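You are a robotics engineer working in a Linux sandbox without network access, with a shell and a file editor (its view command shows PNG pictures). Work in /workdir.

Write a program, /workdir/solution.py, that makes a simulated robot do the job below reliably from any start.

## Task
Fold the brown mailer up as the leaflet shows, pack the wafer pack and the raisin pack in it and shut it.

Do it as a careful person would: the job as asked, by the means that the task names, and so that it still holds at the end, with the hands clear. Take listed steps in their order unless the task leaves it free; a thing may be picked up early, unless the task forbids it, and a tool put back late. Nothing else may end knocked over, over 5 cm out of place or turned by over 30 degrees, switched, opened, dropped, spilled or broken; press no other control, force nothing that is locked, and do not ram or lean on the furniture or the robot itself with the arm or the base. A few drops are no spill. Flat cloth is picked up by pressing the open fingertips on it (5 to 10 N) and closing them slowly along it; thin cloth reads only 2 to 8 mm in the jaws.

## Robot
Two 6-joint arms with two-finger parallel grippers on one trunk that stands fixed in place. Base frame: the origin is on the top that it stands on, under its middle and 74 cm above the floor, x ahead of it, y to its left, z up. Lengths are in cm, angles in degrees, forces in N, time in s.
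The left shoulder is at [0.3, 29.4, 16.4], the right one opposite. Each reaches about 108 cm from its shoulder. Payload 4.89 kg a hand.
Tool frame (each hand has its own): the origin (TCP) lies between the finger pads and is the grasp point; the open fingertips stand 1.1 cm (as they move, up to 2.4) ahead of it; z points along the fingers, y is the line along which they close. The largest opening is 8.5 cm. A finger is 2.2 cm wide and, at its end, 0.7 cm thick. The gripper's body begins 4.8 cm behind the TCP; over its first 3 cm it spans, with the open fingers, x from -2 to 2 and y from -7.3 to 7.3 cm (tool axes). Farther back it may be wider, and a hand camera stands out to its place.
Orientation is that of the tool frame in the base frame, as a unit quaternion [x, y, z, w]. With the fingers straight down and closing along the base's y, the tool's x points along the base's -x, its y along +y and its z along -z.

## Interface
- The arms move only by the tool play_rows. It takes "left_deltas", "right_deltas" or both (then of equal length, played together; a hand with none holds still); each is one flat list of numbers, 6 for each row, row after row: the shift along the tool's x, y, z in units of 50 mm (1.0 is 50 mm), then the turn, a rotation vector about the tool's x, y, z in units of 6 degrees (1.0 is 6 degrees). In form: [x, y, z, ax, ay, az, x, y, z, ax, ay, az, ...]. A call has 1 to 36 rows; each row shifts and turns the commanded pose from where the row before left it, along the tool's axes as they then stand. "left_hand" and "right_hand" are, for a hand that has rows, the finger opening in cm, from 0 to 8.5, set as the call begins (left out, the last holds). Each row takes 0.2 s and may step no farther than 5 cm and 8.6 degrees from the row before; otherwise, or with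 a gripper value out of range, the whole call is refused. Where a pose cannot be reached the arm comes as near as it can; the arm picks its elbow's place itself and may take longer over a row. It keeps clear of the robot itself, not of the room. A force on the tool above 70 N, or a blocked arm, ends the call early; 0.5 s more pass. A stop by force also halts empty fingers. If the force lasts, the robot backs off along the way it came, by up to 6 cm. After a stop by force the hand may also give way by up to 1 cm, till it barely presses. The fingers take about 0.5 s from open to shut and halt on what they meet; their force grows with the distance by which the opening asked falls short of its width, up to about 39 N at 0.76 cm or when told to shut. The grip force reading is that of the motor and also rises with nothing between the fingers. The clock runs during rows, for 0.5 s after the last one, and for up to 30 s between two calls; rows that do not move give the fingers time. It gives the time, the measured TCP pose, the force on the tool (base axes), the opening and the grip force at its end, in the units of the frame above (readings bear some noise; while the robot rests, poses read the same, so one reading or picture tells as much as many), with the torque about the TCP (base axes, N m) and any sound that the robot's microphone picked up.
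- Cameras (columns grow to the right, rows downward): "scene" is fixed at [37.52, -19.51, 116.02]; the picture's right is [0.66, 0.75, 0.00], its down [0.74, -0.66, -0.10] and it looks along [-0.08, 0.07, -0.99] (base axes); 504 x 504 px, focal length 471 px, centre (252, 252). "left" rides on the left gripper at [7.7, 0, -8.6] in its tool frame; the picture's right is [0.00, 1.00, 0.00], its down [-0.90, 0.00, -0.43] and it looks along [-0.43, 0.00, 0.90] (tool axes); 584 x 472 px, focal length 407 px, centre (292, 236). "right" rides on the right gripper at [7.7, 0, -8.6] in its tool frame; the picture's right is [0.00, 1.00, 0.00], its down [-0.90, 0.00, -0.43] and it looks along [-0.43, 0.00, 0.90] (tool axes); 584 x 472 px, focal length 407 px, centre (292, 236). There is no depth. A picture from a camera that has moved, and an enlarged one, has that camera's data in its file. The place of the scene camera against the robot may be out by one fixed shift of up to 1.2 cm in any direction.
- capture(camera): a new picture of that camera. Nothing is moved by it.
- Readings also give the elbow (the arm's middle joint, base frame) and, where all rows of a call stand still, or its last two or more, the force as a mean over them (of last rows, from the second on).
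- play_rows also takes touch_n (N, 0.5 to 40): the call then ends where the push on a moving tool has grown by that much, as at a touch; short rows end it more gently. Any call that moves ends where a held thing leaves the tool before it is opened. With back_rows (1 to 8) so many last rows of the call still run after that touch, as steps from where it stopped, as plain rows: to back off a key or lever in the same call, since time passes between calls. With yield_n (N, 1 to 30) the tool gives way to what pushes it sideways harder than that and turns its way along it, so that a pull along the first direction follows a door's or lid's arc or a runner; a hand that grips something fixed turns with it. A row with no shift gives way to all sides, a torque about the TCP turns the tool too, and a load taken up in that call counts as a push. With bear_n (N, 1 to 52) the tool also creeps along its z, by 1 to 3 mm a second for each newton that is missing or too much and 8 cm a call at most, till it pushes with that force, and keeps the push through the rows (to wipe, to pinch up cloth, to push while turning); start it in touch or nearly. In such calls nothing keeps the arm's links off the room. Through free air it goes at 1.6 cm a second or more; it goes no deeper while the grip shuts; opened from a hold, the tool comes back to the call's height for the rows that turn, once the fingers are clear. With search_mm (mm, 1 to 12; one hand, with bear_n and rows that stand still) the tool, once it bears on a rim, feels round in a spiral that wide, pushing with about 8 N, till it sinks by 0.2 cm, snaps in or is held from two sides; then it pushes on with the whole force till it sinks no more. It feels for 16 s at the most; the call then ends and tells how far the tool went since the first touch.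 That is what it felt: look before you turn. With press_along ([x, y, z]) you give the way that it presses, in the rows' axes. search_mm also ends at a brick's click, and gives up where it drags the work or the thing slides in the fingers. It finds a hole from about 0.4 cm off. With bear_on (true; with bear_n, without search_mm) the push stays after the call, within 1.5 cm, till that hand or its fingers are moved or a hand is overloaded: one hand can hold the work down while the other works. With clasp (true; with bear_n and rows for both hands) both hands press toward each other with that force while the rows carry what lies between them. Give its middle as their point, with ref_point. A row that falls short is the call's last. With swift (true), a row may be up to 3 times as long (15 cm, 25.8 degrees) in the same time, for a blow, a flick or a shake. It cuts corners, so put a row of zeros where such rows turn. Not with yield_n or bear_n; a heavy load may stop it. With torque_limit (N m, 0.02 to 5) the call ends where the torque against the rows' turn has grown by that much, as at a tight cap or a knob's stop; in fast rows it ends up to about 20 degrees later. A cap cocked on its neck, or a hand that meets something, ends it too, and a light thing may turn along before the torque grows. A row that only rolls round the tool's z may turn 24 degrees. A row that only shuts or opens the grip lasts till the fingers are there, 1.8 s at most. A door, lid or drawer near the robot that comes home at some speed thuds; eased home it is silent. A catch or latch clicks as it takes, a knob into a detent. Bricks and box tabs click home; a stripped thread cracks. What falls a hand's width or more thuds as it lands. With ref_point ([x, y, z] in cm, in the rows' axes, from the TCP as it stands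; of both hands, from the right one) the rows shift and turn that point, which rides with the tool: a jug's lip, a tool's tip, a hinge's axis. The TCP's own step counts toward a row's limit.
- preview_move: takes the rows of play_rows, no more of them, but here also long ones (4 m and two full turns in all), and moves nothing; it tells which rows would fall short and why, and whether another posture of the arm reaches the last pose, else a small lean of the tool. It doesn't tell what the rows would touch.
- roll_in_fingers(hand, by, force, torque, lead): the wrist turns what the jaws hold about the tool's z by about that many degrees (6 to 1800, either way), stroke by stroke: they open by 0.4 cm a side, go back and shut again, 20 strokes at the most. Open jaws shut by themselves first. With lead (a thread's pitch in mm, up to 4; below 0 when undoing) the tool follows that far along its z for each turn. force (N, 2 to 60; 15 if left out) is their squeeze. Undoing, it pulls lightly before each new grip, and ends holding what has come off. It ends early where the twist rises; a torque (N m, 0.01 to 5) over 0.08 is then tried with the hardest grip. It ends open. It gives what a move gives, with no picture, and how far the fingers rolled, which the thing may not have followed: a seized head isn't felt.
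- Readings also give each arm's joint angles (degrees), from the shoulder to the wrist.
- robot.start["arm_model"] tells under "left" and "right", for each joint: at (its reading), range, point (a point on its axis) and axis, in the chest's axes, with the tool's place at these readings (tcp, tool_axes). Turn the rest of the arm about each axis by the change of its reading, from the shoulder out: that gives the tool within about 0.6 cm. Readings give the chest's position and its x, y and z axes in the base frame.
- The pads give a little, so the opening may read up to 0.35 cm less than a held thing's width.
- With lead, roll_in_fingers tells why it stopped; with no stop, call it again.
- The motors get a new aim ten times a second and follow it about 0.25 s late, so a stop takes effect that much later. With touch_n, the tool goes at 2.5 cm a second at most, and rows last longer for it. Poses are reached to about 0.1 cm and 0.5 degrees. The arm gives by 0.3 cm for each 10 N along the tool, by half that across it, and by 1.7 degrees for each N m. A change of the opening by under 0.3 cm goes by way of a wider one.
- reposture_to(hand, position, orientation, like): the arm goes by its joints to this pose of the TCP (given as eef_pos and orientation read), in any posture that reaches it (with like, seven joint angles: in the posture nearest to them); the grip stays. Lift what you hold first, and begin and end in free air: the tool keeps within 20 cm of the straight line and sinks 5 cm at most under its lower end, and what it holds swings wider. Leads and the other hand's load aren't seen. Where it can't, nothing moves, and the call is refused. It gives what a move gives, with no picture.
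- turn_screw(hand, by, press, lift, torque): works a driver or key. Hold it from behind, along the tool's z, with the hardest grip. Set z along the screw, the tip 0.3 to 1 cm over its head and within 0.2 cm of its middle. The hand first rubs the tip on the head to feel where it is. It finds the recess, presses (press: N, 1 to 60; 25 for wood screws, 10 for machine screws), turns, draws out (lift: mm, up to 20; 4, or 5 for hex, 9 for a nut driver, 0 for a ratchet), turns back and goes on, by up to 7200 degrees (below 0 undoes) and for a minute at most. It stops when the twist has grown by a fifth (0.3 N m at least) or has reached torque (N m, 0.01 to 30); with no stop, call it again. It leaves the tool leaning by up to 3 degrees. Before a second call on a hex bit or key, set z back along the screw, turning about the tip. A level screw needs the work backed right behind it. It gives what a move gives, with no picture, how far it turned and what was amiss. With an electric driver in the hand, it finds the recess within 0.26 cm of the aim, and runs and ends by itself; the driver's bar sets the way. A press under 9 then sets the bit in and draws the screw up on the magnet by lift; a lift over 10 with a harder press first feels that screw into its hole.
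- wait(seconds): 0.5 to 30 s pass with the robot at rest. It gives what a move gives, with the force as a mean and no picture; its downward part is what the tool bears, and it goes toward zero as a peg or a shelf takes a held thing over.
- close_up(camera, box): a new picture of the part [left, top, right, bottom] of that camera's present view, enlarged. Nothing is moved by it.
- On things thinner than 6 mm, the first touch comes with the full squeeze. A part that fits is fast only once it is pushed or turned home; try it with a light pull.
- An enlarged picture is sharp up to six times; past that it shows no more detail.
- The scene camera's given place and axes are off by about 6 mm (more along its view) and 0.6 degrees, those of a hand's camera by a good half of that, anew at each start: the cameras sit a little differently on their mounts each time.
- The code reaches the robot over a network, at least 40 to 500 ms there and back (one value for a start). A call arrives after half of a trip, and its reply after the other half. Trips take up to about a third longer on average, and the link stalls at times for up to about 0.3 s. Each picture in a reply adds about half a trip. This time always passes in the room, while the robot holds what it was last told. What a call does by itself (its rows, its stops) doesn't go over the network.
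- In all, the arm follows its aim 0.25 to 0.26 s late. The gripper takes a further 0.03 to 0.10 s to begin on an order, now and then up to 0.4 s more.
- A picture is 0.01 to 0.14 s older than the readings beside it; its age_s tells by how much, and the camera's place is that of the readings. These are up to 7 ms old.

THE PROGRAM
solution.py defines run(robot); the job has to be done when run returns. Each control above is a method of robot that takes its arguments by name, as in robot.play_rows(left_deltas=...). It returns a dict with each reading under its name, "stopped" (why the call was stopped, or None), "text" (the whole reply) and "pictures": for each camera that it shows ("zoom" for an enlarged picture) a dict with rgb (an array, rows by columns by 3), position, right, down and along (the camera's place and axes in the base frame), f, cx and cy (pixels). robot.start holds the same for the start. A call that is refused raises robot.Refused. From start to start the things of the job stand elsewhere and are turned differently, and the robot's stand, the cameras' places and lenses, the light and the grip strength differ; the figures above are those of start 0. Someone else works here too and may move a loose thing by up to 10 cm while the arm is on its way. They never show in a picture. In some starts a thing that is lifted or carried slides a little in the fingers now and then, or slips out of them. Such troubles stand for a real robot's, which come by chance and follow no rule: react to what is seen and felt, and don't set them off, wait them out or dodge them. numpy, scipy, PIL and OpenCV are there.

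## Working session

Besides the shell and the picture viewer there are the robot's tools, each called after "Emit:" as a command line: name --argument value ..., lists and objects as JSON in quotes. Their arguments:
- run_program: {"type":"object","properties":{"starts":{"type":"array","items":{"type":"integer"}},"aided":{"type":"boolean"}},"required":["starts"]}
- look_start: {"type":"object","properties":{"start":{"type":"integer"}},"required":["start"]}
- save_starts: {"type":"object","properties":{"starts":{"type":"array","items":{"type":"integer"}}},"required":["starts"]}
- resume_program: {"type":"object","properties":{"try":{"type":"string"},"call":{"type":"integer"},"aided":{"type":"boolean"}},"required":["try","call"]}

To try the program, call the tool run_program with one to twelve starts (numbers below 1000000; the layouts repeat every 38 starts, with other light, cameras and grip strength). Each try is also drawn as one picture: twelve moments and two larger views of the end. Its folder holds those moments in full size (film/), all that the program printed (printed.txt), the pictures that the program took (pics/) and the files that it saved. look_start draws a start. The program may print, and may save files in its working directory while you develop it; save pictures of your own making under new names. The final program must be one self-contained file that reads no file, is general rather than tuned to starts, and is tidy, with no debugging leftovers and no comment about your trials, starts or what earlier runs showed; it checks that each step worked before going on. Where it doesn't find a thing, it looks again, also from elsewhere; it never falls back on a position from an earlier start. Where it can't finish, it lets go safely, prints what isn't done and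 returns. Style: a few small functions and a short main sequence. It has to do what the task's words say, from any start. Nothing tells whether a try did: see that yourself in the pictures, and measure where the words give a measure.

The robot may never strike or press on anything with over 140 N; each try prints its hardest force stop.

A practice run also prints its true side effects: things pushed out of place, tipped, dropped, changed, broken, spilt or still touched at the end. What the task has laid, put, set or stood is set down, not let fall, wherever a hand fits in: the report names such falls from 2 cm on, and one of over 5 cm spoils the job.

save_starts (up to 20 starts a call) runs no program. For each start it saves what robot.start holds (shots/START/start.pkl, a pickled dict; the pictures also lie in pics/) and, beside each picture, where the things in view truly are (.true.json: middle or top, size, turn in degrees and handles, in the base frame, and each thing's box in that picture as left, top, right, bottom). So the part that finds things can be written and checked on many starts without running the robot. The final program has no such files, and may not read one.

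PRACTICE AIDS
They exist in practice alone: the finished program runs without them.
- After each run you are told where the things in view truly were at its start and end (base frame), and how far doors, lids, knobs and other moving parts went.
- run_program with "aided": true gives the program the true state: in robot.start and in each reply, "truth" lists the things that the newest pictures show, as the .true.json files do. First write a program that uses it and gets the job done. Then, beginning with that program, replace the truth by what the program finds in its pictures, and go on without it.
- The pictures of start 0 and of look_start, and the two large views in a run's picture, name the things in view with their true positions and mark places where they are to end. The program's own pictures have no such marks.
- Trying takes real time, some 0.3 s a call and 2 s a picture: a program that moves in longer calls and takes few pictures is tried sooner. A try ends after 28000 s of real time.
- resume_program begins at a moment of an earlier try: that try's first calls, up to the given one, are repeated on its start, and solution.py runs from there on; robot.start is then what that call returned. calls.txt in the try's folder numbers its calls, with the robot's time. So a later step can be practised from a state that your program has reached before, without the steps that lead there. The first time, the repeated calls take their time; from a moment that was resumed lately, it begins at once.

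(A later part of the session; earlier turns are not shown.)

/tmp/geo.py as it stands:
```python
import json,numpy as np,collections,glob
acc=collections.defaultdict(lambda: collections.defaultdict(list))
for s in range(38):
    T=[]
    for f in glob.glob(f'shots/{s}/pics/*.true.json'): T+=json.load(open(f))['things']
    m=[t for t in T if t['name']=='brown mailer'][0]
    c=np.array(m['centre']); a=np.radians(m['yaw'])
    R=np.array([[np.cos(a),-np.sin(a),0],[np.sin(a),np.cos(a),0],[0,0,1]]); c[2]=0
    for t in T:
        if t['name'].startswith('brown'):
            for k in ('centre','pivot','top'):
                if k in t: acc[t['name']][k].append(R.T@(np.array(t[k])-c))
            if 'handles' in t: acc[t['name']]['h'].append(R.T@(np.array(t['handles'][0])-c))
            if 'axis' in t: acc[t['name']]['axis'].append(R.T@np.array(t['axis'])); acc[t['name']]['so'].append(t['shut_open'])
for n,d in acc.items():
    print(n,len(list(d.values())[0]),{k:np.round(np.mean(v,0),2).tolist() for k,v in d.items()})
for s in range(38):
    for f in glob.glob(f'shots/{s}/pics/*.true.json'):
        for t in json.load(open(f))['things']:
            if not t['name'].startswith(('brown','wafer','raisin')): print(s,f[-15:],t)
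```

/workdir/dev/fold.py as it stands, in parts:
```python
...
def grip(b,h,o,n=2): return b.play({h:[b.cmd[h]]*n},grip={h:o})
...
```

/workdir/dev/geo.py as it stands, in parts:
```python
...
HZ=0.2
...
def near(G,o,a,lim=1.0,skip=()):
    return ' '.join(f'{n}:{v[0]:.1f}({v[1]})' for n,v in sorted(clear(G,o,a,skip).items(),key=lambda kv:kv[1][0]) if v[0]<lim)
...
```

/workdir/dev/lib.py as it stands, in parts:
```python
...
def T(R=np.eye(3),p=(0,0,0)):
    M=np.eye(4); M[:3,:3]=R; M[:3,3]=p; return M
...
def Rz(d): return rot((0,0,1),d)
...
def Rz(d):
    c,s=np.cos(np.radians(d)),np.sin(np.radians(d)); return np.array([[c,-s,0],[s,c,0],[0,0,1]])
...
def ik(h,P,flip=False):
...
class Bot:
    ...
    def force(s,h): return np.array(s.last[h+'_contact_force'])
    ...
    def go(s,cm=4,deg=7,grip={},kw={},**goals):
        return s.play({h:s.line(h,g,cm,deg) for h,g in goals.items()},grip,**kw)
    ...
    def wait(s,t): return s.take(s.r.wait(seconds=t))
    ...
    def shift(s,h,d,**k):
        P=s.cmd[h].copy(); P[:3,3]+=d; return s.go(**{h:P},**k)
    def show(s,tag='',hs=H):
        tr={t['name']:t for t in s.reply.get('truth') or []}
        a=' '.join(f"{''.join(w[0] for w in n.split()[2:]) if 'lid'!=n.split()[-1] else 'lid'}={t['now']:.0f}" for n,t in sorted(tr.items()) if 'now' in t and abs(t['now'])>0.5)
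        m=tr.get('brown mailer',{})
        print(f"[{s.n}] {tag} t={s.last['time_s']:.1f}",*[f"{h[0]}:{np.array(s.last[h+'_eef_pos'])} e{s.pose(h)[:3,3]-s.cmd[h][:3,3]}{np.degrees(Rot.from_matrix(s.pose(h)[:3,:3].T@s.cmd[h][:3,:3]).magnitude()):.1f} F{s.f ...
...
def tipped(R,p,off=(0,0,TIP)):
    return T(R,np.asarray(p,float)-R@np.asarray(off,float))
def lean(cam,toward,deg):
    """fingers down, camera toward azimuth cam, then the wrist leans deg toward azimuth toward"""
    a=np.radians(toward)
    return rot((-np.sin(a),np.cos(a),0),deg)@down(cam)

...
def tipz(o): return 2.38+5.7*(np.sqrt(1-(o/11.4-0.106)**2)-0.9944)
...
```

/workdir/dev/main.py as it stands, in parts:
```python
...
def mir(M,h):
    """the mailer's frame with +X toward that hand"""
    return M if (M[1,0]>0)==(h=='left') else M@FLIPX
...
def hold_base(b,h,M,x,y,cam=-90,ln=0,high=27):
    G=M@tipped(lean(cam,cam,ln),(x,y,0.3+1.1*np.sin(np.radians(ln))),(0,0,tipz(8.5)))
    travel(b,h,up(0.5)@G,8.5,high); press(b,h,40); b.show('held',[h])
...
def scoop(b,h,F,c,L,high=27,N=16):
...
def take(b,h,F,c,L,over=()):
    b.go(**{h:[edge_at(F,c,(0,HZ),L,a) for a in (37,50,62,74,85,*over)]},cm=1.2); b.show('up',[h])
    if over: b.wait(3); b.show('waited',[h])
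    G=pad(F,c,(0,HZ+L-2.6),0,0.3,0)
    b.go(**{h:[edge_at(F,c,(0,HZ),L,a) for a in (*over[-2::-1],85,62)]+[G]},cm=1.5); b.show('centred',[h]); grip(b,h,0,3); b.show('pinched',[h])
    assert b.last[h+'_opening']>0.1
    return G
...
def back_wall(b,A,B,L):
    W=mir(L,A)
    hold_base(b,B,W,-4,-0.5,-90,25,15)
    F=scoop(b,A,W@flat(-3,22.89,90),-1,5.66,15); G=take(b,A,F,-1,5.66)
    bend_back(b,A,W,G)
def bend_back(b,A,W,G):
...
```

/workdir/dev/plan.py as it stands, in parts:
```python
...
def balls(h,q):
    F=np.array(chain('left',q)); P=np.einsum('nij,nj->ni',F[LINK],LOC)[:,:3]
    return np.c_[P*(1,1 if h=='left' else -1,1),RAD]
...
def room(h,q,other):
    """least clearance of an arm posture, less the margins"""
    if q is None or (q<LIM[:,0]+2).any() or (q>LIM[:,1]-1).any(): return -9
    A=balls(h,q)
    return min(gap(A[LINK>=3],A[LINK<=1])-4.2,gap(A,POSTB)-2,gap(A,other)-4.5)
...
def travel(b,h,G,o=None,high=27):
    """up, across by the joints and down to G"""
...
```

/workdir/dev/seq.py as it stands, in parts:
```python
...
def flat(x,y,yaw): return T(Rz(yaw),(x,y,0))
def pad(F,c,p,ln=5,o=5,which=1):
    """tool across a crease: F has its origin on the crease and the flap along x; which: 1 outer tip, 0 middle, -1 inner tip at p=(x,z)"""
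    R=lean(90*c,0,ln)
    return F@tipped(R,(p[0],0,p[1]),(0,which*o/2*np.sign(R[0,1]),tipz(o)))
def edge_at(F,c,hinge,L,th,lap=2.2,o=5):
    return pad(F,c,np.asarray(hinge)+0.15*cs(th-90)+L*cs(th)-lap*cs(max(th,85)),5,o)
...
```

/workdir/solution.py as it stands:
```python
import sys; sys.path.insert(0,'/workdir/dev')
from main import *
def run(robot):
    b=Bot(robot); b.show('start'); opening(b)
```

View /workdir/start0/pics/000_scene.png

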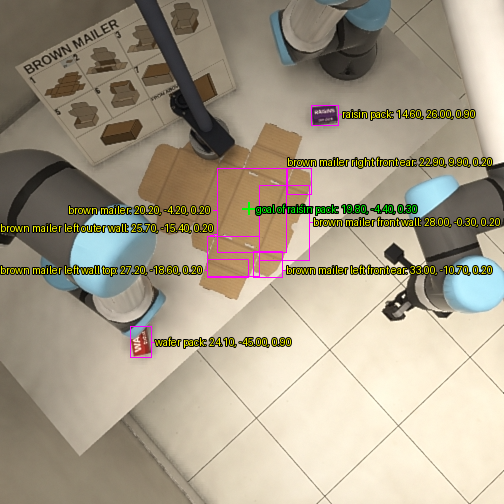

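View /workdir/runs/058_start5/film.png

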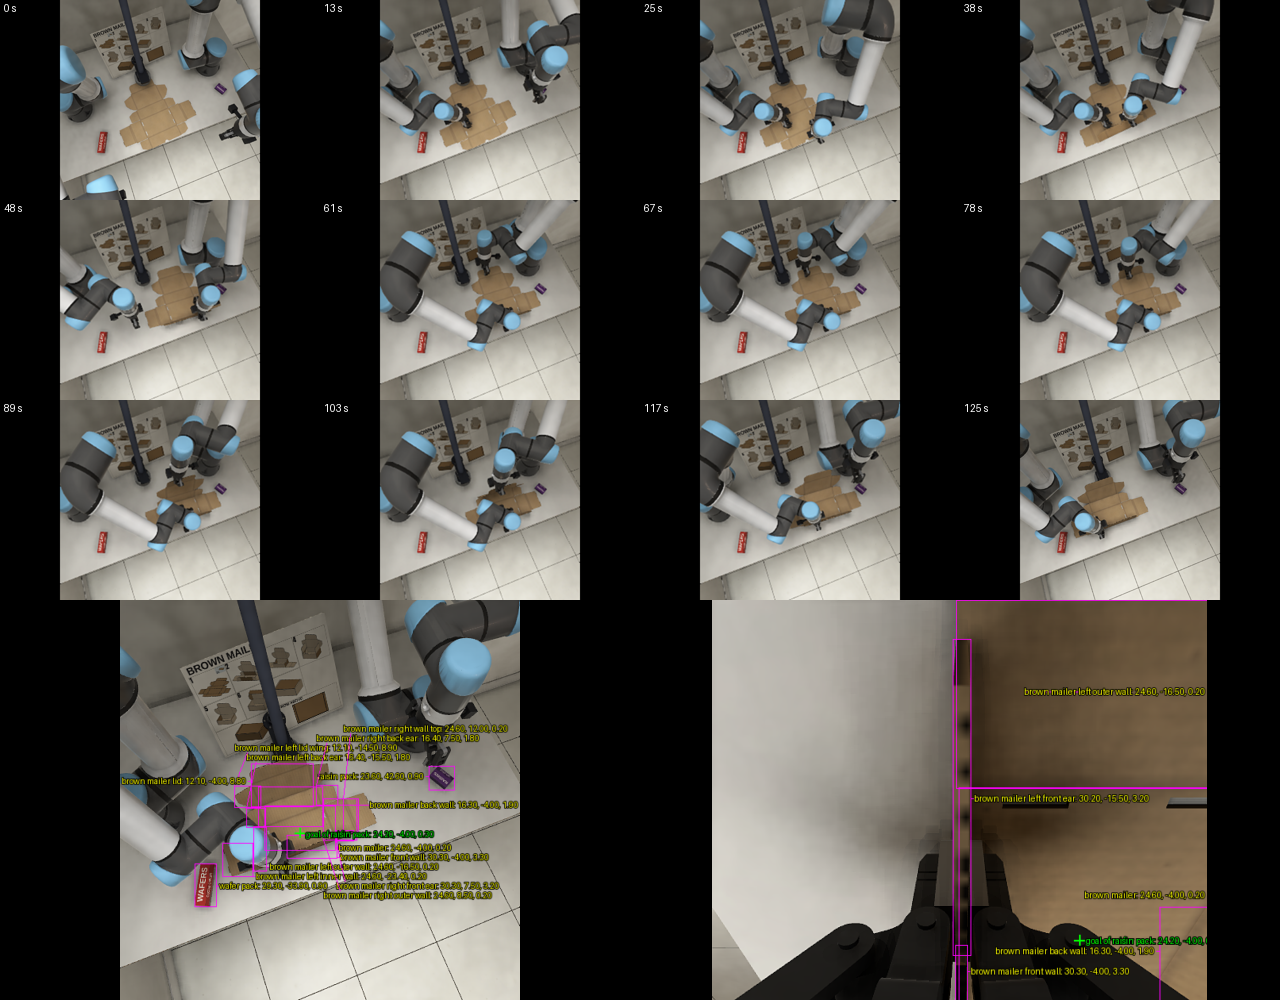

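```bash
cd /workdir; cut -c1-220 runs/058_start5/printed.txt; ls pics | head -30; ls /tmp/w | head -80
```

```text
[0] start t=0.0 l:[50.04 25.37 28.55] e[0. 0. 0.]0.0 F[ 0.8 -0.3  0. ] o8.52 r:[ 63.72 -23.61  25.31] e[0. 0. 0.]0.0 F[ 0.9  0.7 -0.1] o8.5 | M [29.7, -0.6, 0.2] 94.0 0 
[6] held t=12.8 r:[24.18 -5.56  1.6 ] e[0. 0. 0.]0.0 F[-6.5 -2.4 39. ] o8.58 | M [29.7, -0.6, 0.2] 94.0 0 
[9] landed 0.45 0.02 True t=18.7 l:[39.44  5.97  2.36] e[ 0.13 -0.12  0.  ]0.3 F[ 0.1 -0.5  0.8] o5.05 | M [29.7, -0.6, 0.2] 94.0 0 
[11] touch t=21.8 l:[38.85  6.    2.36] e[ 0.   -0.05  0.06]0.4 F[3.3 1.4 0.6] o5.07 | M [29.7, -0.6, 0.2] 94.0 0 
[12] pressed -0.51 t=23.4 l:[38.67  6.02  2.34] e[0.32 0.   0.04]0.8 F[11.5  2.9  0.3] o5.21 | M [29.7, -0.6, 0.2] 94.0 0 
[13] pressed -0.77 t=24.8 l:[38.57  6.06  2.35] e[0.48 0.06 0.05]1.1 F[14.9  5.1  0.8] o5.24 | M [29.6, -0.6, 0.2] 94.0 0 
edge -0.04
[14] arc t=28.4 l:[35.05  5.73  7.96] e[ 0.19 -0.05  0.23]0.9 F[7.1 2.8 5.9] o5.17 | M [29.6, -0.6, 0.2] 95.0 0 fw=62
[15] again t=30.7 l:[38.06  5.88  2.65] e[-0.01 -0.12 -0.15]0.1 F[-0.2  0.3 -0.5] o5.05 | M [29.6, -0.6, 0.2] 95.0 0 fw=28
[16] up t=33.9 l:[29.74  5.3   5.45] e[ 0.32 -0.09  0.47]1.5 F[10.2  4.4 12.5] o5.24 | M [29.6, -0.6, 0.2] 95.0 0 fw=129
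[16] waited t=37.5 l:[29.74  5.29  5.44] e[ 0.32 -0.1   0.46]1.5 F[ 9.8  3.3 12.7] o5.24 | M [29.6, -0.6, 0.2] 95.0 0 fw=129
[17] centred t=39.5 l:[34.82  5.81  6.19] e[-0.06  0.03 -0.02]0.3 F[ 0.7 -0.8  0.7] o5.04 | M [29.6, -0.6, 0.2] 95.0 0 fw=73
[18] pinched t=41.3 l:[34.79  5.79  6.24] e[-0.09  0.01  0.03]0.6 F[-2.  -2.7  2.6] o0.33 | M [29.6, -0.6, 0.2] 95.0 0 fw=89
[21] at L t=46.8 l:[32.97 21.69  6.22] e[-0.03  0.1   0.01]0.1 F[ 0.8 -0.7  3.3] o0.29 r:[ 25.03 -12.06  15.11] e[ 0.03 -0.06  0.11]0.2 F[ 0.1 -0.1  0.7] o8.55 | M [27.0, 16.1, 0.2] 87.0 0 fw=90
[24] let go t=51.8 l:[-0.16 14.63 16.21] e[ 0.24  0.2  -0.13]0.5 F[1.2 1.2 0.7] o5.03 r:[ 25.02 -12.05  15.11] e[ 0.02 -0.05  0.11]0.3 F[ 0.2  0.2 -0.5] o8.55 | M [27.0, 16.1, 0.2] 87.0 0 
[27] held t=59.2 r:[27.88 12.21  1.66] e[0. 0. 0.]0.0 F[-9.  -5.7 41.2] o8.54 | M [27.0, 16.1, 0.2] 87.0 0 fw=73
[30] landed 0.45 0.04 True t=63.3 l:[-0.07 14.42  2.38] e[-0.22 -0.08  0.  ]0.3 F[-0.9 -0.1  0.2] o5.03 | M [27.0, 16.1, 0.2] 87.0 0 fw=73
[32] touch t=66.6 l:[ 0.72 14.42  2.38] e[-0.   -0.05  0.06]0.8 F[-1.7  0.7  0.7] o5.08 | M [27.1, 16.1, 0.2] 87.0 0 fw=73
[33] pressed -0.63 t=68.2 l:[ 0.99 14.49  2.31] e[-0.23  0.04 -0.01]0.9 F[-13.7   1.3   3.2] o5.26 | M [27.2, 16.1, 0.2] 87.0 0 fw=73
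[34] pressed -0.78 t=69.4 l:[ 1.08 14.46  2.3 ] e[-0.3   0.02 -0.02]1.0 F[-15.    2.5   5. ] o5.28 | M [27.3, 16.1, 0.2] 87.0 0 fw=73
edge -0.06
[35] arc t=73.0 l:[ 4.2  14.24  7.33] e[-0.07 -0.05  0.09]0.7 F[-7.2  3.6  5.8] o5.15 | M [27.5, 16.1, 0.2] 87.0 0 fw=73 tf=60
[36] again t=75.0 l:[ 1.34 14.36  2.47] e[-0.02 -0.08 -0.09]0.2 F[ 0.4  0.  -0.1] o5.03 | M [27.5, 16.1, 0.2] 87.0 0 fw=73 tf=27
[37] up t=76.9 l:[ 5.8  14.28  6.02] e[-0.1   0.08  0.09]0.3 F[-3.4 -0.9  1. ] o5.1 | M [27.5, 16.1, 0.2] 87.0 0 fw=73 lid=1 tf=78
[38] centred t=78.5 l:[ 4.03 14.23  5.7 ] e[-0.02 -0.07  0.05]0.3 F[-1.9  1.1  1. ] o5.1 | M [27.5, 16.1, 0.2] 87.0 0 bw=1 fw=73 lid=3 tf=56
[39] pinched t=80.1 l:[ 4.27 14.19  5.74] e[ 0.22 -0.11  0.09]1.0 F[4.5 0.1 1.6] o0.31 | M [27.5, 16.1, 0.2] 87.0 0 fw=73 tf=88
[40] (10, 10) t=81.3 l:[ 4.58 14.18  8.66] e[ 0.27 -0.11  0.01]0.6 F[ 3.1 -3.4 -0.7] o0.31 | M [27.5, 16.1, 0.2] 87.0 0 bw=6 fw=73 lid=5 tf=77
[41] (20, 20) t=82.5 l:[ 5.33 14.18 11.46] e[ 0.25 -0.06 -0.09]0.8 F[ 4.6 -2.7 -2.1] o0.31 | M [27.5, 16.1, 0.2] 87.0 0 bw=14 fw=73 lid=8 tf=66
[42] (35, 35) t=83.9 l:[ 7.41 14.08 15.48] e[ 0.25 -0.06 -0.06]0.3 F[ 1.8 -2.1 -3.2] o0.3 | M [27.4, 16.1, 0.2] 87.0 0 bw=29 fw=73 lid=9 tf=51
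[43] (55, 55) t=85.3 l:[11.51 13.88 19.69] e[ 0.12 -0.03 -0.09]0.1 F[ 3.  -2.5 -6.7] o0.3 | M [27.4, 16.2, 0.2] 87.0 0 bw=49 fw=73 lid=8 tf=33
[44] (75, 75) t=86.8 l:[17.03 13.61 22.32] e[ 0.22 -0.02  0.01]0.5 F[-3.4  0.2  2.3] o0.3 | M [27.4, 16.2, 0.2] 87.0 0 bw=69 fw=73 lid=8 tf=14
[45] (88, 88) t=88.1 l:[20.79 13.4  22.95] e[ 0.13 -0.03  0.07]0.4 F[-2.  -1.4  2.2] o0.3 | M [27.4, 16.2, 0.2] 87.0 0 bw=82 fw=73 lid=8 tf=1
[46] (75, 75) t=89.3 l:[16.93 13.6  22.31] e[ 0.12 -0.03  0.  ]0.1 F[-1.6 -4.2  0.2] o0.3 | M [27.4, 16.2, 0.2] 87.0 0 bw=70 fw=73 lid=6 tf=14
[47] (55, 55) t=90.7 l:[11.53 13.88 19.76] e[ 0.14 -0.03 -0.02]0.3 F[ 1.4 -1.3 -3.6] o0.3 | M [27.4, 16.2, 0.2] 87.0 0 bw=52 fw=73 lid=4 tf=34
[48] (39, 31) t=92.3 l:[ 7.2  14.09 15.26] e[ 0.19 -0.05  0.01]0.2 F[-0.2  2.9 -1.6] o0.3 | M [27.4, 16.2, 0.2] 87.0 0 bw=32 fw=73 lid=3 tf=55
[49] (47, 25) t=93.2 l:[ 7.09 14.1  14.91] e[ 0.02 -0.04  0.03]0.5 F[-4.9  2.6  4.3] o0.3 | M [27.4, 16.2, 0.2] 87.0 0 bw=30 fw=73 lid=3 tf=57
[50] (60, 25) t=94.0 l:[ 7.95 14.05 15.94] e[-0.26 -0.03  0.22]1.4 F[-11.3   3.    9.2] o0.29 | M [27.4, 16.2, 0.2] 87.0 0 bw=34 fw=73 lid=4 tf=55
[51] (75, 28) t=95.0 l:[ 9.89 13.95 17.22] e[-0.08 -0.04  0.35]1.2 F[-6.9 -1.7  7.8] o0.29 | M [27.4, 16.2, 0.2] 87.0 0 bw=22 fw=73 lid=34 tf=36
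[52] (90, 35) t=96.0 l:[12.26 13.82 18.37] e[-0.04 -0.05  0.15]0.7 F[-4.1  0.2  4.9] o0.28 | M [27.4, 16.2, 0.2] 87.0 0 bw=21 fw=73 lid=49 tf=21
[53] (105, 44) t=97.1 l:[14.99 13.7  19.42] e[-0.02 -0.02  0.09]0.5 F[-3.1  1.7  5.9] o0.28 | M [27.4, 16.2, 0.2] 87.0 0 bw=26 fw=73 lid=58 tf=7
[54] (122, 51) t=98.1 l:[17.67 13.58 19.62] e[-0.03 -0.    0.12]0.4 F[-2.9 -1.1  4.7] o0.28 | M [27.4, 16.2, 0.2] 87.0 0 bw=29 fw=73 lid=69 tf=-7
[55] (138, 58) t=99.1 l:[20.18 13.46 19.3 ] e[0.06 0.   0.15]0.4 F[ 0.3 -1.7  3.6] o0.28 | M [27.4, 16.2, 0.2] 87.0 0 bw=31 fw=73 lid=79 tf=-20
[56] (120, 51) t=103.8 l:[17.47 13.59 19.69] e[-0.04 -0.    0.08]0.3 F[-1.7  0.3  2.1] o0.28 | M [27.4, 16.2, 0.2] 87.0 0 bw=29 fw=73 lid=68 tf=-7
[57] (100, 45) t=104.8 l:[14.61 13.74 19.68] e[-0.   -0.01  0.09]0.1 F[ 0.7  1.4 -0.5] o0.28 | M [27.4, 16.2, 0.2] 87.0 0 bw=29 fw=73 lid=53 tf=8
[58] (80, 38) t=106.0 l:[11.71 13.88 18.59] e[ 0.16 -0.03  0.  ]0.2 F[-0.1 -2.  -0.4] o0.28 | M [27.4, 16.2, 0.2] 87.0 0 bw=26 fw=73 lid=42 tf=22
[59] free t=107.6 l:[11.66 13.87 18.48] e[ 0.11 -0.04 -0.11]0.1 F[-0.2 -0.7 -0.9] o8.52 r:[28.29 12.31  1.61] e[ 0.41  0.1  -0.05]0.4 F[ 0.3 -2.4 39.1] o8.61 | M [27.4, 16.2, 0.2] 87.0 0 bw=27 fw=73 lid=42 tf=6
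[64] front pinched t=118.1 r:[32.66  9.    3.29] e[-0.03 -0.2   0.05]0.2 F[0.1 0.4 0.5] o0.29 | M [27.4, 16.1, 0.2] 87.0 0 bw=33 fw=90 lid=41 tf=5
[67] at S t=125.0 l:[21.7  27.9  29.69] e[-0.3  -0.1  -0.31]0.3 F[-0.4 -0.8  0.1] o8.52 r:[ 30.24 -10.81   3.2 ] e[0. 0. 0.]0.0 F[-7.2 -3.8 34.2] o0.29 | M [24.6, -4.0, 0.2] 90.0 0 bw=32 fw=90 lid=41
a.png
c1.py
c2.py
c3.py
c4.py
c5.py
c6.py
c7.py
c8.py
c9.py
l1.png
l2.png
t.py
```

```bash
cd /workdir; for r in 050_start1 051_start1; do echo "== $r"; cat runs/$r/solution.py; cut -c1-200 runs/$r/printed.txt | sed 's/ e\[[^]]*\][0-9.]*//g'; done; cat runs/049_start1/solution.py
```

```text
== 050_start1
import sys; sys.path.insert(0,'/workdir/dev')
from seq import *
def run(robot):
    b=Bot(robot); M=b.mailer(); b.show('start'); A,B='right','left'
    b.jgo(right=T(down(-90),(38,-35,25)))
    hold_base(b,B,M,2,6,0,20)
    F=scoop(b,A,M@flat(-5,-5.65,-90),-1,6.22,0.35); G=take(b,A,F,-1,6.22)
    lift(b,B,12); b.jgo(left=T(down(90),(25,22,25)))
    L=flat(27,10.5,83.5); b.go(right=L@np.linalg.inv(M)@G,cm=1.5,deg=4); b.show('at L')
    grip(b,A,4); b.shift(A,(0,0,9)); L=b.mailer(); A,B=B,A
    hold_base(b,B,L,-3,0,-90,15)
    F=scoop(b,A,L@flat(1,22.89,90),-1,5.66,0.35); G=take(b,A,F,-1,5.66)
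    K=lambda M,lam:M@T(p=(0,*(17.24*cs(lam)-(17.24,0))))@np.linalg.inv(L)@G
    for lam in (10,20,35,55,75):
        b.go(left=K(L,lam),cm=1.0); b.show(f'lam {lam}',[A])
    lift(b,B,12); b.jgo(right=T(down(-90),(30,-22,25)))
    S=flat(25,0,90); b.go(left=K(S,75),cm=1.5,deg=4); b.show('at S')
[0] start t=0.0 l:[40.74 63.56 36.1 ] F[ 0.5 -0.1  0.9] o8.51 r:[ 54.98 -24.04  32.11] F[-0.6  0.7 -0.9] o8.51 | M [21.0, 3.2, 0.2] 86.0 0 
[5] held t=12.2 l:[15.15  5.97  1.58] F[-4.9  2.5 41.1] o8.61 | M [21.0, 3.2, 0.2] 86.0 0 
edge off -0.04 True
[11] pressed t=22.6 r:[30.07 -2.52  2.37] F[ 7.3 -3.8 -0.6] o5.12 | M [21.0, 3.1, 0.2] 86.0 0 
[12] arc t=26.2 r:[26.39 -2.16  7.81] F[ 0.6  0.4 -0.1] o5.03 | M [21.0, 3.1, 0.2] 86.0 0 fw=6
[13] again t=28.4 r:[29.57 -2.46  2.85] F[ 0.1 -0.3  1.5] o5.04 | M [21.0, 3.1, 0.2] 86.0 0 fw=2
[14] up t=31.0 r:[24.54 -2.08  6.52] F[-0.1  0.6 -0.1] o5.02 | M [21.0, 3.1, 0.2] 85.0 0 fw=5
[15] centred t=32.5 r:[26.3  -2.25  6.28] F[-0.9  0.1 -0.7] o5.02 | M [21.0, 3.1, 0.2] 85.0 0 fw=5
[16] pinched t=34.0 r:[26.31 -2.26  6.28] F[-0.4 -0.3 -0.5] o0.0 | M [21.0, 3.1, 0.2] 85.0 0 fw=5
[19] at L t=39.0 l:[25.38 21.86 25.3 ] F[-0.4  0.1  0.7] o8.52 r:[32.02  4.87  6.26] F[-0.3 -0.4 -0.2] o0.0 | M [21.0, 3.2, 0.2] 86.0 0 fw=5
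[25] held t=49.4 r:[21.11  0.16  1.53] F[-9.5 -7.2 39.2] o8.61 | M [21.0, 3.3, 0.2] 86.0 0 fw=5
   ! left hand out of reach, approached as far as the arm can: row 11 (row 11: the arm would meet the robot's body; short by 3.9 cm and 1.0 degrees)
[26] FAIL t=52.2 l:[ 1.36  5.55 15.09] F[-0.3  0.6  0.1] o5.04 r:[21.12  0.18  1.52] F[-7.5 -4.8 39.4] o8.61 | M [21.0, 3.3, 0.2] 86.0 0 fw=5
== 051_start1
import sys; sys.path.insert(0,'/workdir/dev')
from seq import *
def run(robot):
    b=Bot(robot); M=b.mailer(); b.show('start'); A,B='right','left'
    b.jgo(right=T(down(-90),(38,-35,25)))
    hold_base(b,B,M,2,6,0,20)
    F=scoop(b,A,M@flat(-5,-5.65,-90),-1,6.22); G=take(b,A,F,-1,6.22)
    lift(b,B,12); b.jgo(left=T(down(90),(25,22,25)))
    L=flat(27,10.5,83.5); b.go(right=L@np.linalg.inv(M)@G,cm=1.5,deg=4); b.show('at L')
    grip(b,A,4); b.shift(A,(0,0,9)); L=b.mailer(); A,B=B,A
    hold_base(b,B,L,-3,0,-90,15)
    F=scoop(b,A,L@flat(1,22.89,90),-1,5.66); G=take(b,A,F,-1,5.66)
    K=lambda M,lam:M@T(p=(0,*(17.24*cs(lam)-(17.24,0))))@np.linalg.inv(L)@G
    for lam in (10,20,35,55,75):
        b.go(left=K(L,lam),cm=1.0); b.show(f'lam {lam}',[A])
    lift(b,B,12); b.jgo(right=T(down(-90),(30,-22,25)))
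    S=flat(25,0,90); b.go(left=K(S,75),cm=1.5,deg=4); b.show('at S')
[0] start t=0.0 l:[40.74 63.56 36.1 ] F[ 0.5 -0.1  0.9] o8.51 r:[ 54.98 -24.04  32.11] F[-0.6  0.7 -0.9] o8.51 | M [21.0, 3.2, 0.2] 86.0 0 
[5] held t=12.2 l:[15.16  5.96  1.59] F[-6.   4.1 42.1] o8.55 | M [21.0, 3.2, 0.2] 86.0 0 
edge off -0.05 True
[10] pressed 0.50 t=22.5 r:[30.03 -2.48  2.46] F[10.3 -3.6  0.6] o5.16 | M [21.0, 3.2, 0.2] 86.0 0 fw=1
[11] pressed 0.67 t=23.7 r:[29.98 -2.49  2.48] F[13.9 -1.6  0.2] o5.16 | M [21.0, 3.1, 0.2] 85.0 0 fw=1
[12] arc t=27.3 r:[26.45 -2.22  8.  ] F[ 5.6 -3.8  6.4] o5.12 | M [21.0, 3.1, 0.2] 85.0 0 fw=64
[13] again t=29.5 r:[29.53 -2.43  2.89] F[0.5 0.  0.9] o5.02 | M [21.0, 3.1, 0.2] 85.0 0 fw=29
[14] up t=32.0 r:[24.44 -2.06  6.55] F[ 3.4 -0.7  2.1] o5.05 | M [21.0, 3.1, 0.2] 85.0 0 fw=84
[15] centred t=33.5 r:[26.18 -2.22  6.35] F[ 2.  -0.1 -1.6] o5.05 | M [21.0, 3.1, 0.2] 85.0 0 fw=68
[16] pinched t=35.0 r:[26.23 -2.22  6.46] F[0.6 3.2 3.4] o0.32 | M [21.0, 3.1, 0.2] 85.0 0 fw=90
[19] at L t=40.0 l:[25.25 21.88 25.23] F[ 0.1 -0.2 -0.3] o8.54 r:[31.94  4.88  6.45] F[-1.3 -1.8  4.4] o0.33 | M [26.8, 10.4, 0.2] 84.0 0 fw=89
[25] held t=50.3 r:[24.65  7.58  1.51] F[-8.6 -7.6 39.6] o8.59 | M [24.8, 10.6, 0.2] 83.0 0 fw=50
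edge off 0.8 True
[31] pressed 0.50 t=60.5 l:[-1.36 15.34  2.35] F[-3.  -0.2  3.8] o5.07 | M [24.9, 10.6, 0.2] 83.0 0 fw=50
[32] pressed 1.00 t=62.0 l:[-0.98 15.3   2.33] F[-3.5  0.4  4.2] o5.07 | M [24.9, 10.6, 0.2] 83.0 0 fw=50
[33] pressed 1.50 t=63.6 l:[-0.69 15.3   2.28] F[-14.1   2.3   5.9] o5.26 | M [25.0, 10.6, 0.2] 82.0 0 fw=50
[34] arc t=67.2 l:[ 1.67 15.05  6.7 ] F[-8.9  7.4  6.6] o5.18 | M [25.3, 10.6, 0.2] 82.0 0 fw=50 tf=51
[35] again t=69.4 l:[-1.02 15.25  2.47] F[0.2 0.6 0.1] o5.02 | M [25.3, 10.6, 0.2] 82.0 0 fw=50 tf=20
[36] up t=72.0 l:[ 3.31 14.72  5.92] F[-3.5 -0.6  2. ] o5.09 | M [25.3, 10.6, 0.2] 82.0 0 fw=50 tf=71
[37] centred t=73.4 l:[ 1.42 15.04  5.62] F[-0.8  0.6  0.4] o5.02 | M [25.3, 10.6, 0.2] 82.0 0 bw=2 fw=50 lid=2 tf=44
[38] pinched t=75.0 l:[ 1.93 14.9   5.84] F[12.7 -1.7  3. ] o0.53 | M [25.2, 10.6, 0.2] 82.0 0 fw=50 tf=81
[39] lam 10 t=76.4 l:[ 2.28 14.87  8.62] F[14.9 -4.5 -2.4] o0.4 | M [25.1, 10.7, 0.2] 82.0 0 bw=7 fw=50 lid=4 tf=73
[40] lam 20 t=77.8 l:[ 2.93 14.89 10.66] F[ 12.   -3.3 -25.9] o0.38 | M [25.1, 10.7, 0.2] 82.0 0 bw=12 fw=50 llw=-34 low=1 lid=6 tf=68
[41] lam 35 t=79.4 l:[ 4.89 14.57 15.2 ] F[12.3 -2.6 -8.8] o0.38 | M [25.1, 10.9, 0.2] 83.0 0 bw=30 fw=50 llw=-76 low=1 lid=4 tf=52
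[42] lam 55 t=81.2 l:[ 8.91 14.04 19.45] F[  7.1  -1.6 -10.6] o0.34 | M [25.1, 10.9, 0.2] 83.0 0 bw=48 fw=50 llw=-38 low=1 lid=7 tf=34
[43] lam 75 t=83.0 l:[14.12 13.35 22.22] F[ 0.8  4.2 -5.4] o0.34 | M [25.1, 10.8, 0.2] 83.0 0 bw=67 fw=50 llw=-38 low=1 lid=7 tf=16
[46] at S t=89.6 l:[14.05  1.16 22.4 ] F[-0.1  0.3  0.8] o0.3 r:[ 30.   -21.93  25.19] F[-0.7  0.4 -0.8] o8.53 | M [30.5, 0.0, 1.8] 90.0 16 bw=33 llw=-38 low=
import sys; sys.path.insert(0,'/workdir/dev')
from fold import *
def look(b,M,p,r=2.5,cam='right'):
    c=b.r.capture(camera=cam)['pictures'][cam]; u,v=project(c,(M@(*p,1))[:3]); s=c['f']*r/np.linalg.norm((M@(*p,1))[:3]-c['position'])
    b.r.close_up(camera=cam,box=[int(u-s),int(v-s),int(u+s),int(v+s)])
def run(robot):
    b=Bot(robot); M=T(Rz(90),(26.35,-6.75,0)); W=side(M,1); h='left'; b.show('start')
    grip(b,'right',5); b.shift('right',(0,0,7)); b.jgo(right=M@finger(180,180,20,(-4,-1.5,7)),grip={'right':8.5}); b.show('looking')
    look(b,M,(8.6,-3,0.5),3)
    grip(b,h,0,2); b.show('pinch',[h]); look(b,M,(8.6,-3,0.5),3)
    b.shift(h,(0,0,-0.3),cm=0.1); grip(b,h,1.05,2); b.shift(h,(0,0,-0.3),cm=0.1); b.show('loose',[h]); look(b,M,(8.6,-3,0.5),3)
```

```bash
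cd /workdir; cat > solution.py <<'EOF'
import sys; sys.path.insert(0,'/workdir/dev')
from main import *
def run(robot):
    b=Bot(robot); b.show('start'); h='left'; M=flat(29.6,-0.6,94.6); F=M@flat(6,-5.65,-90); L=6.22
    for _ in range(3): b.wait(10); b.show('waited',[h])
    b.go(**{h:[edge_at(F,1,(0,HZ),L,a) for a in (130,115,100,85,62,50)]},cm=1.5); b.show('released',[h])
    b.wait(5); b.show('rest',[h])
    # push with the tip's end on the wall's face
    b.shift(h,(0,0,7)); grip(b,h,0)
    P=lambda a,r=5.0:pad(F,1,np.array((0,HZ))+r*cs(a)+0.15*cs(a-90),20,0,-1)@T(p=(0,0,0))
    def P(a,r=5.0):
        R=lean(90,0,20); p=np.array((0,HZ))+r*cs(a)+0.15*cs(a-90)
        return F@tipped(R,(p[0],0,p[1]),(0,-0.7*np.sign(R[0,1]),TIP))
    b.go(**{h:[up(5)@P(55),P(55)]})
    b.go(**{h:[P(a) for a in (70,85,100,115,130)]},cm=1.2); b.show('130',[h])
    for a in (140,147,154,160,166,172):
        b.go(**{h:P(a)},cm=0.5); b.show(f'{a}',[h])
        if np.linalg.norm(b.force(h))>45: break
    b.go(**{h:[P(a) for a in (150,130,115,100,85,70,55)]},cm=1.5); b.show('released',[h])
    b.wait(5); b.show('rest',[h])
EOF
```

```text
(no output)
```

Emit:
resume_program --try "runs/058_start5" --call 16 --aided true

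```text
start 5: the program ran to its end; ended at 94 s after 17 calls; force stops 0; side effects: mailer is still touched; mailer back is still touched; mailer front is still touched; picture: runs/059_start5/film.png
truly, at the start (base frame, cm): brown mailer middle [29.7, -0.6, 0.2], turned 94.0 degrees; wafer pack middle [29.3, -33.9, 0.9], turned 156.0 degrees; brown mailer inside top [29.3, -0.7, 0.3], turned 94.0 degrees; raisin pack middle [23.6, 42.6, 0.9], turned -154.0 degrees; brown mailer right front ear middle [37.5, 11.4, 0.2], turned to -0.0 degrees (shut 90.0, open 0.0); brown mailer right inner wall middle [28.3, 18.7, 0.2], turned to 0.0 degrees (shut 90.0, open 0.0); brown mailer right wall top middle [28.6, 15.3, 0.2], turned to 0.0 degrees (shut 90.0, open 0.0); brown mailer left front ear middle [39.1, -11.5, 0.2], turned to -0.0 degrees (shut 90.0, open 0.0); brown mailer right outer wall middle [28.8, 11.8, 0.2], turned to -0.0 degrees (shut 90.0, open 0.0); brown mailer front wall middle [38.4, 0.0, 0.2], turned to 0.0 degrees (shut 90.0, open 0.0); brown mailer left inner wall middle [31.0, -20.0, 0.2], turned to 0.0 degrees (shut 90.0, open 0.0); brown mailer left wall top middle [30.8, -16.6, 0.2], turned to 0.0 degrees (shut 90.0, open 0.0); brown mailer left outer wall middle [30.6, -13.1, 0.2], turned to -0.0 degrees (shut 90.0, open 0.0); brown mailer right back ear middle [20.2, 10.2, 0.2], turned to 0.0 degrees (shut 90.0, open 0.0)
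truly, at the end (base frame, cm): brown mailer middle [29.6, -0.6, 0.2], turned 95.0 degrees; wafer pack middle [29.3, -33.9, 0.9], turned 156.0 degrees; brown mailer inside top [29.2, -0.6, 0.3], turned 95.0 degrees; raisin pack middle [23.6, 42.6, 0.9], turned -154.0 degrees; brown mailer back wall middle [20.8, -1.3, 0.1], turned to -0.0 degrees (shut 90.0, open 0.0); brown mailer left back ear middle [21.9, -12.7, 0.2], turned to 0.2 degrees (shut 90.0, open 0.0); brown mailer right front ear middle [32.8, 10.7, 3.2], turned to -38.3 degrees (shut 90.0, open 0.0); brown mailer front wall middle [32.7, -0.3, 2.1], turned to 142.6 degrees (shut 90.0, open 0.0); brown mailer left outer wall middle [30.6, -13.0, 0.2], turned to 0.0 degrees (shut 90.0, open 0.0); brown mailer left front ear middle [34.7, -11.1, 3.2], turned to -38.3 degrees (shut 90.0, open 0.0); brown mailer lid middle [12.2, -2.0, 0.2], turned to 0.1 degrees (shut 90.0, open 0.0); brown mailer right outer wall middle [28.5, 11.9, 0.2], turned to 0.0 degrees (shut 90.0, open 0.0); brown mailer left wall top middle [30.9, -16.5, 0.2], turned to -0.0 degrees (shut 90.0, open 0.0); brown mailer left lid wing middle [13.0, -12.5, 0.2], turned to 0.3 degrees (shut 90.0, open 0.0); brown mailer right wall top middle [28.2, 15.4, 0.2], turned to -0.0 degrees (shut 90.0, open 0.0); brown mailer left inner wall middle [31.2, -19.9, 0.2], turned to -0.0 degrees (shut 90.0, open 0.0)
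truly, parts that move: brown mailer right front ear turns from 90 (shut) to 0 (open) degrees: -0 at the start, -78.8 to -0 on the way, -38.3 at the end; brown mailer right inner wall turns from 90 (shut) to 0 (open) degrees: 0 at the start, 0 to 0 on the way, -0 at the end; brown mailer right wall top turns from 90 (shut) to 0 (open) degrees: 0 at the start, 0 to 0 on the way, -0 at the end; brown mailer left front ear turns from 90 (shut) to 0 (open) degrees: -0 at the start, -78.8 to -0 on the way, -38.3 at the end; brown mailer right outer wall turns from 90 (shut) to 0 (open) degrees: -0 at the start, -0 to -0 on the way, 0 at the end; brown mailer front wall turns from 90 (shut) to 0 (open) degrees: 0 at the start, 0 to 161.7 on the way, 142.6 at the end; brown mailer left inner wall turns from 90 (shut) to 0 (open) degrees: 0 at the start, 0 to 0 on the way, -0 at the end; brown mailer left wall top turns from 90 (shut) to 0 (open) degrees: 0 at the start, 0 to 0 on the way, -0 at the end
[0] start t=33.9 l:[29.75  5.32  5.43] e[0. 0. 0.]0.0 F[ 9.7  3.3 12.3] o5.24 r:[24.12 -5.55  1.59] e[0. 0. 0.]0.0 F[-9.  -3.5 38.5] o8.6 | M [29.6, -0.6, 0.2] 95.0 0 fw=129
[0] waited t=44.5 l:[29.74  5.31  5.42] e[-0.01 -0.01 -0.01]0.1 F[ 9.5  3.2 12.5] o5.24 | M [29.6, -0.6, 0.2] 95.0 0 fw=129
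[0] waited t=55.1 l:[29.73  5.31  5.41] e[-0.02 -0.01 -0.02]0.1 F[ 9.   3.7 11.7] o5.24 | M [29.6, -0.6, 0.2] 95.0 0 fw=129
[0] waited t=65.7 l:[29.73  5.31  5.41] e[-0.02 -0.01 -0.02]0.1 F[ 8.7  3.5 11.8] o5.24 | M [29.6, -0.6, 0.2] 95.0 0 fw=130
[1] released t=67.8 l:[35.89  6.04  4.28] e[-0.47  0.08 -0.69]1.5 F[-0.3  0.5 -0.2] o5.06 | M [29.6, -0.6, 0.2] 95.0 0 fw=77
[1] rest t=73.4 l:[35.97  6.03  4.25] e[-0.39  0.07 -0.72]1.4 F[-0.3  0.2  0.2] o5.06 | M [29.6, -0.6, 0.2] 95.0 0 fw=77
[5] 130 t=80.0 l:[33.14  5.71  5.76] e[ 0.01  0.01 -0.36]0.9 F[10.7  0.9  3.4] o0.02 | M [29.6, -0.6, 0.2] 95.0 0 fw=129
[6] 140 t=81.1 l:[32.54  5.66  5.3 ] e[ 0.04  0.01 -0.23]0.8 F[9.9 2.4 5.1] o0.02 | M [29.6, -0.6, 0.2] 95.0 0 fw=139 lfe=-6 rfe=-6
[7] 147 t=82.1 l:[32.26  5.6   4.96] e[ 0.14 -0.02 -0.09]0.7 F[12.9  3.7  6.6] o0.02 | M [29.6, -0.6, 0.2] 95.0 0 fw=144 lfe=-19 rfe=-19
[8] 154 t=83.1 l:[31.96  5.61  4.6 ] e[0.16 0.01 0.08]0.7 F[13.9  4.  15.6] o0.02 | M [29.6, -0.6, 0.2] 95.0 0 fw=150 lfe=-35 rfe=-35
[9] 160 t=84.2 l:[31.71  5.57  4.12] e[ 0.12 -0.01  0.07]0.7 F[13.   5.8 14.5] o0.02 | M [29.6, -0.6, 0.2] 95.0 0 fw=157 lfe=-64 rfe=-64
[10] 166 t=85.2 l:[31.62  5.56  3.9 ] e[ 0.2  -0.01  0.35]0.7 F[14.7  6.3 22.6] o0.02 | M [29.6, -0.6, 0.2] 95.0 0 fw=160 lfe=-74 rfe=-74
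[11] 172 t=86.2 l:[31.59  5.58  3.79] e[0.29 0.02 0.75]0.7 F[12.6  8.1 36.1] o0.02 | M [29.6, -0.6, 0.2] 95.0 0 fw=162 lfe=-79 rfe=-79
[12] released t=88.7 l:[38.85  6.2   5.33] e[-0.35  0.01 -0.88]1.4 F[ 1.  -0.6  0.6] o0.02 | M [29.6, -0.6, 0.2] 95.0 0 fw=143 lfe=-38 rfe=-38
[12] rest t=94.3 l:[38.83  6.21  5.33] e[-0.37  0.02 -0.88]1.4 F[ 0.2 -0.4 -0.1] o0.02 | M [29.6, -0.6, 0.2] 95.0 0 fw=143 lfe=-38 rfe=-38
```

```bash
cd /workdir; cat >> dev/main.py <<'EOF'

def crease_pose(F,cam,ln,a,r=4.8):
    half=1.1 if cam==0 else 0.7
    p=np.array((0,HZ))+r*cs(a)+(0.15+half*abs(np.sin(np.radians(a+ln))))*cs(a-90)
    return F@tipped(lean(cam,0,ln),(p[0],0,p[1]))
def crease(b,h,F,cam,ln,top=160):
    P=lambda a:crease_pose(F,cam,ln,a)
    b.go(**{h:[P(a) for a in (55,70,85,100,115,130,140)]},cm=1.2); b.show('140',[h])
    b.go(**{h:[P(150),P(top)]},cm=0.4); b.show('top',[h]); b.wait(2)
    b.go(**{h:[P(a) for a in (145,130,115,100,85,70)]},cm=1.5); b.show('creased',[h])
def front_crease(b,A,B,M):
    W=mir(M,A); F=W@flat(4,-5.65,-90)
    hold_base(b,B,W,-4.5,8.5,180,20,15)
    travel(b,A,crease_pose(F,90,20,40),0,12); crease(b,A,F,90,20)
def back_wall(b,A,B,M):
    W=mir(M,A)
    F=scoop(b,A,W@flat(0,22.89,90),-1,5.66,15); G=take(b,A,F,-1,5.66)
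    W=F@np.linalg.inv(flat(0,22.89,90))
    hold_base(b,B,W,-4,-0.5,-90,25,15)
    K=lambda l:T(p=W[:3,:3]@(0,*(17.24*cs(l)-(17.24,0))))@G
    b.go(cm=1.5,**{A:[K(l) for l in (10,20,35,55,75,88,100)]}); b.show('lifted')
    b.go(cm=2,**{A:[K(l) for l in (88,75,60)]}); grip(b,A,5); b.shift(A,(0,0,7)); b.show('free',[A])
    F=W@flat(1,5.65,90); R=lean(0,0,32); S=lambda y,z:W@tipped(Rz(90)@R,(1,y,z))
    travel(b,A,S(27,21),0,26); b.go(**{A:S(15.5,3.5)}); b.show('behind',[A])
    crease(b,A,F,0,32)
    b.go(**{A:[S(17,3.5),S(24,14),S(24,26)]}); b.show('out')
EOF
cat > /tmp/w/t.py <<'EOF'
import sys; sys.path.insert(0,'/workdir/dev')
from main import *
import geo
M=flat(27,16,87); W=M
hold=W@tipped(lean(-90,-90,25),(-4,-0.5,0.77),(0,0,tipz(8.5))); ob=balls('right',ik('right',hold))
F=W@flat(1,5.65,90); R=lean(0,0,32); S=lambda y,z:W@tipped(Rz(90)@R,(1,y,z))
for n,G in [('hi',S(27,21)),('lo',S(15.5,3.5)),('o',S(24,14))]+[(a,crease_pose(F,0,32,a)) for a in (55,90,130,160)]:
    q=ik('left',G); print(n,q,room('left',q,ob), geo.near(np.linalg.inv(M)@G,0,dict(bw=55 if isinstance(n,str) else min(n,156),lid=0 if isinstance(n,str) else min(0,90-n),fw=88)))
print(geo.near(np.linalg.inv(M)@hold,8.5,dict(bw=156,lid=-66,fw=88),2))
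hold=W@tipped(lean(180,180,20),(-4.5,8.5,0.68),(0,0,tipz(8.5))); ob=balls('right',ik('right',hold)); print(ik('right',hold),room('right',ik('right',hold),ob+100))
F=W@flat(4,-5.65,-90)
for a in (40,90,160):
    G=crease_pose(F,90,20,a); q=ik('left',G); print(a,q,room('left',q,ob))
G=pad(W@flat(0,22.89,90),-1,(6.1,0),6); q=ik('left',G); print(q,room('left',q,ob))
EOF
python /tmp/w/t.py
```

```text
hi [104.96 -29.51 132.13  95.23 121.23 104.03] 8.921382341840296 
lo [ 77.41 -12.43 161.2  158.3  120.69  71.79] -1.5553551469523805 tf:-0.4(block) lid:0.7(block)
o [ 98.48 -28.39 143.53 111.72 121.84  96.46] 8.120950615392033 
55 [ 61.72  -8.37 163.54 173.15 116.93  54.38] -9 tf:-3.2(body) lid:-1.8(body) bw:-0.1(pad+) rlw:0.8(palm)
90 [ 55.29 -12.46 162.4  170.86 114.79  47.64] -2.335840118161676 bw:0.0(pad+) lid:0.4(pad+)
130 [ 47.23  -5.47 162.38 181.03 111.69  39.54] -2.24580047823897 bw:0.0(pad+) lid:0.3(pad+)
160 [ 44.09   4.67 162.9  192.79 110.38  36.49] -2.5959019225482995 bw:-0.2(pad+) lid:0.3(pad+) tf:0.9(block)
lid:-0.9(block) bw:-0.0(pad+) base:0.0(pad-) tf:0.0(block) llw:0.1(pad+) lbe:0.1(back+) low:0.3(pad+) table:0.3(pad+) fw:0.3(palm) lfe:0.4(palm)
[ 58.75  22.54 128.37 168.69  80.68 -26.79] 5.6440430921808815
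40 [ 12.98   9.06 125.1  114.44  86.6  -80.61] 8.742274153384532
90 [ 13.8    2.62 127.99 110.93  86.33 -79.84] 7.0250010516243435
160 [ 15.36   0.11 136.72 117.26  85.8  -78.36] 3.595737668240215
[ 77.27 -16.09 158.63 144.17  95.77 -15.81] 0.1289919330699183
```

```bash
cd /workdir; python - <<'EOF'
import re
s=open('dev/main.py').read()
s=s.replace("""    F=scoop(b,A,W@flat(0,22.89,90),-1,5.66,15); G=take(b,A,F,-1,5.66)
    W=F@np.linalg.inv(flat(0,22.89,90))""","""    F=scoop(b,A,W@flat(-3,22.89,90),-1,5.66,15); G=take(b,A,F,-1,5.66)
    W=F@np.linalg.inv(flat(-3,22.89,90))""")
s=s.replace("F=W@flat(1,5.65,90); R=lean(0,0,32); S=lambda y,z:W@tipped(Rz(90)@R,(1,y,z))","F=W@flat(-4.5,5.65,90); R=lean(0,0,32); S=lambda y,z:W@tipped(Rz(90)@R,(-4.5,y,z))")
s=s.replace("b.go(**{A:S(15.5,3.5)})","b.go(**{A:S(17,3.5)})")
s=s.replace("hold_base(b,B,W,-4,-0.5,-90,25,15)\n    K=lambda l","hold_base(b,B,W,-4,-0.7,-90,27,15)\n    K=lambda l")
open('dev/main.py','w').write(s)
s=open('/tmp/w/t.py').read()
s=s.replace("flat(1,5.65,90)","flat(-4.5,5.65,90)").replace("(1,y,z)","(-4.5,y,z)").replace("S(15.5,","S(17,").replace("flat(0,22.89","flat(-3,22.89").replace("-90,25),(-4,-0.5,0.77)","-90,27),(-4,-0.7,0.8)")
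open('/tmp/w/t.py','w').write(s)
EOF
python /tmp/w/t.py
cat > solution.py <<'EOF'
import sys; sys.path.insert(0,'/workdir/dev')
from main import *
def run(robot):
    b=Bot(robot); b.show('start'); A,B='left','right'; M=flat(27.0,16.1,87)
    grip(b,A,5); b.shift(A,(0,0,7))
    front_crease(b,A,B,M); back_wall(b,A,B,M)
EOF
```

```text
hi [102.95 -21.06 128.04 100.82 121.46 101.68] 3.993312847507428 
lo [ 83.67  -3.01 152.6  155.38 121.53  79.03] 0.5484943853213275 tf:0.8(block)
o [ 97.5  -18.32 138.51 117.39 121.89  95.3 ] 2.763093740865256 
55 [ 68.17  -0.25 155.09 169.54 118.75  61.39] 2.3777674895128653 tf:-3.2(body) lid:-1.8(body) llw:-1.4(palm) bw:-0.1(pad+)
90 [ 62.94  -3.22 154.2  168.36 117.3   55.69] 1.2388569694466085 bw:0.0(pad+) lid:0.4(pad+)
130 [ 56.07   1.4  154.09 176.07 115.06  48.45] -2.4933244603629188 bw:0.0(pad+) lid:0.3(pad+)
160 [ 53.28   8.26 154.45 184.48 114.05  45.59] -4.854471992087047 bw:-0.2(pad+) lid:0.3(pad+) tf:0.9(block)
lid:-0.4(block) fw:-0.1(palm) lfe:-0.0(palm) base:-0.0(pad-) bw:0.2(pad+) low:0.2(pad+) table:0.3(pad+) llw:0.3(pad+) lbe:0.3(back+) tf:0.6(block)
[ 58.75  22.54 128.37 168.69  80.68 -26.79] 5.6440430921808815
40 [ 12.98   9.06 125.1  114.44  86.6  -80.61] 8.742274153384532
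90 [ 13.8    2.62 127.99 110.93  86.33 -79.84] 7.0250010516243435
160 [ 15.36   0.11 136.72 117.26  85.8  -78.36] 3.595737668240215
[ 79.12  -9.49 154.63 146.58  95.82 -13.95] 2.2549152956872645
```

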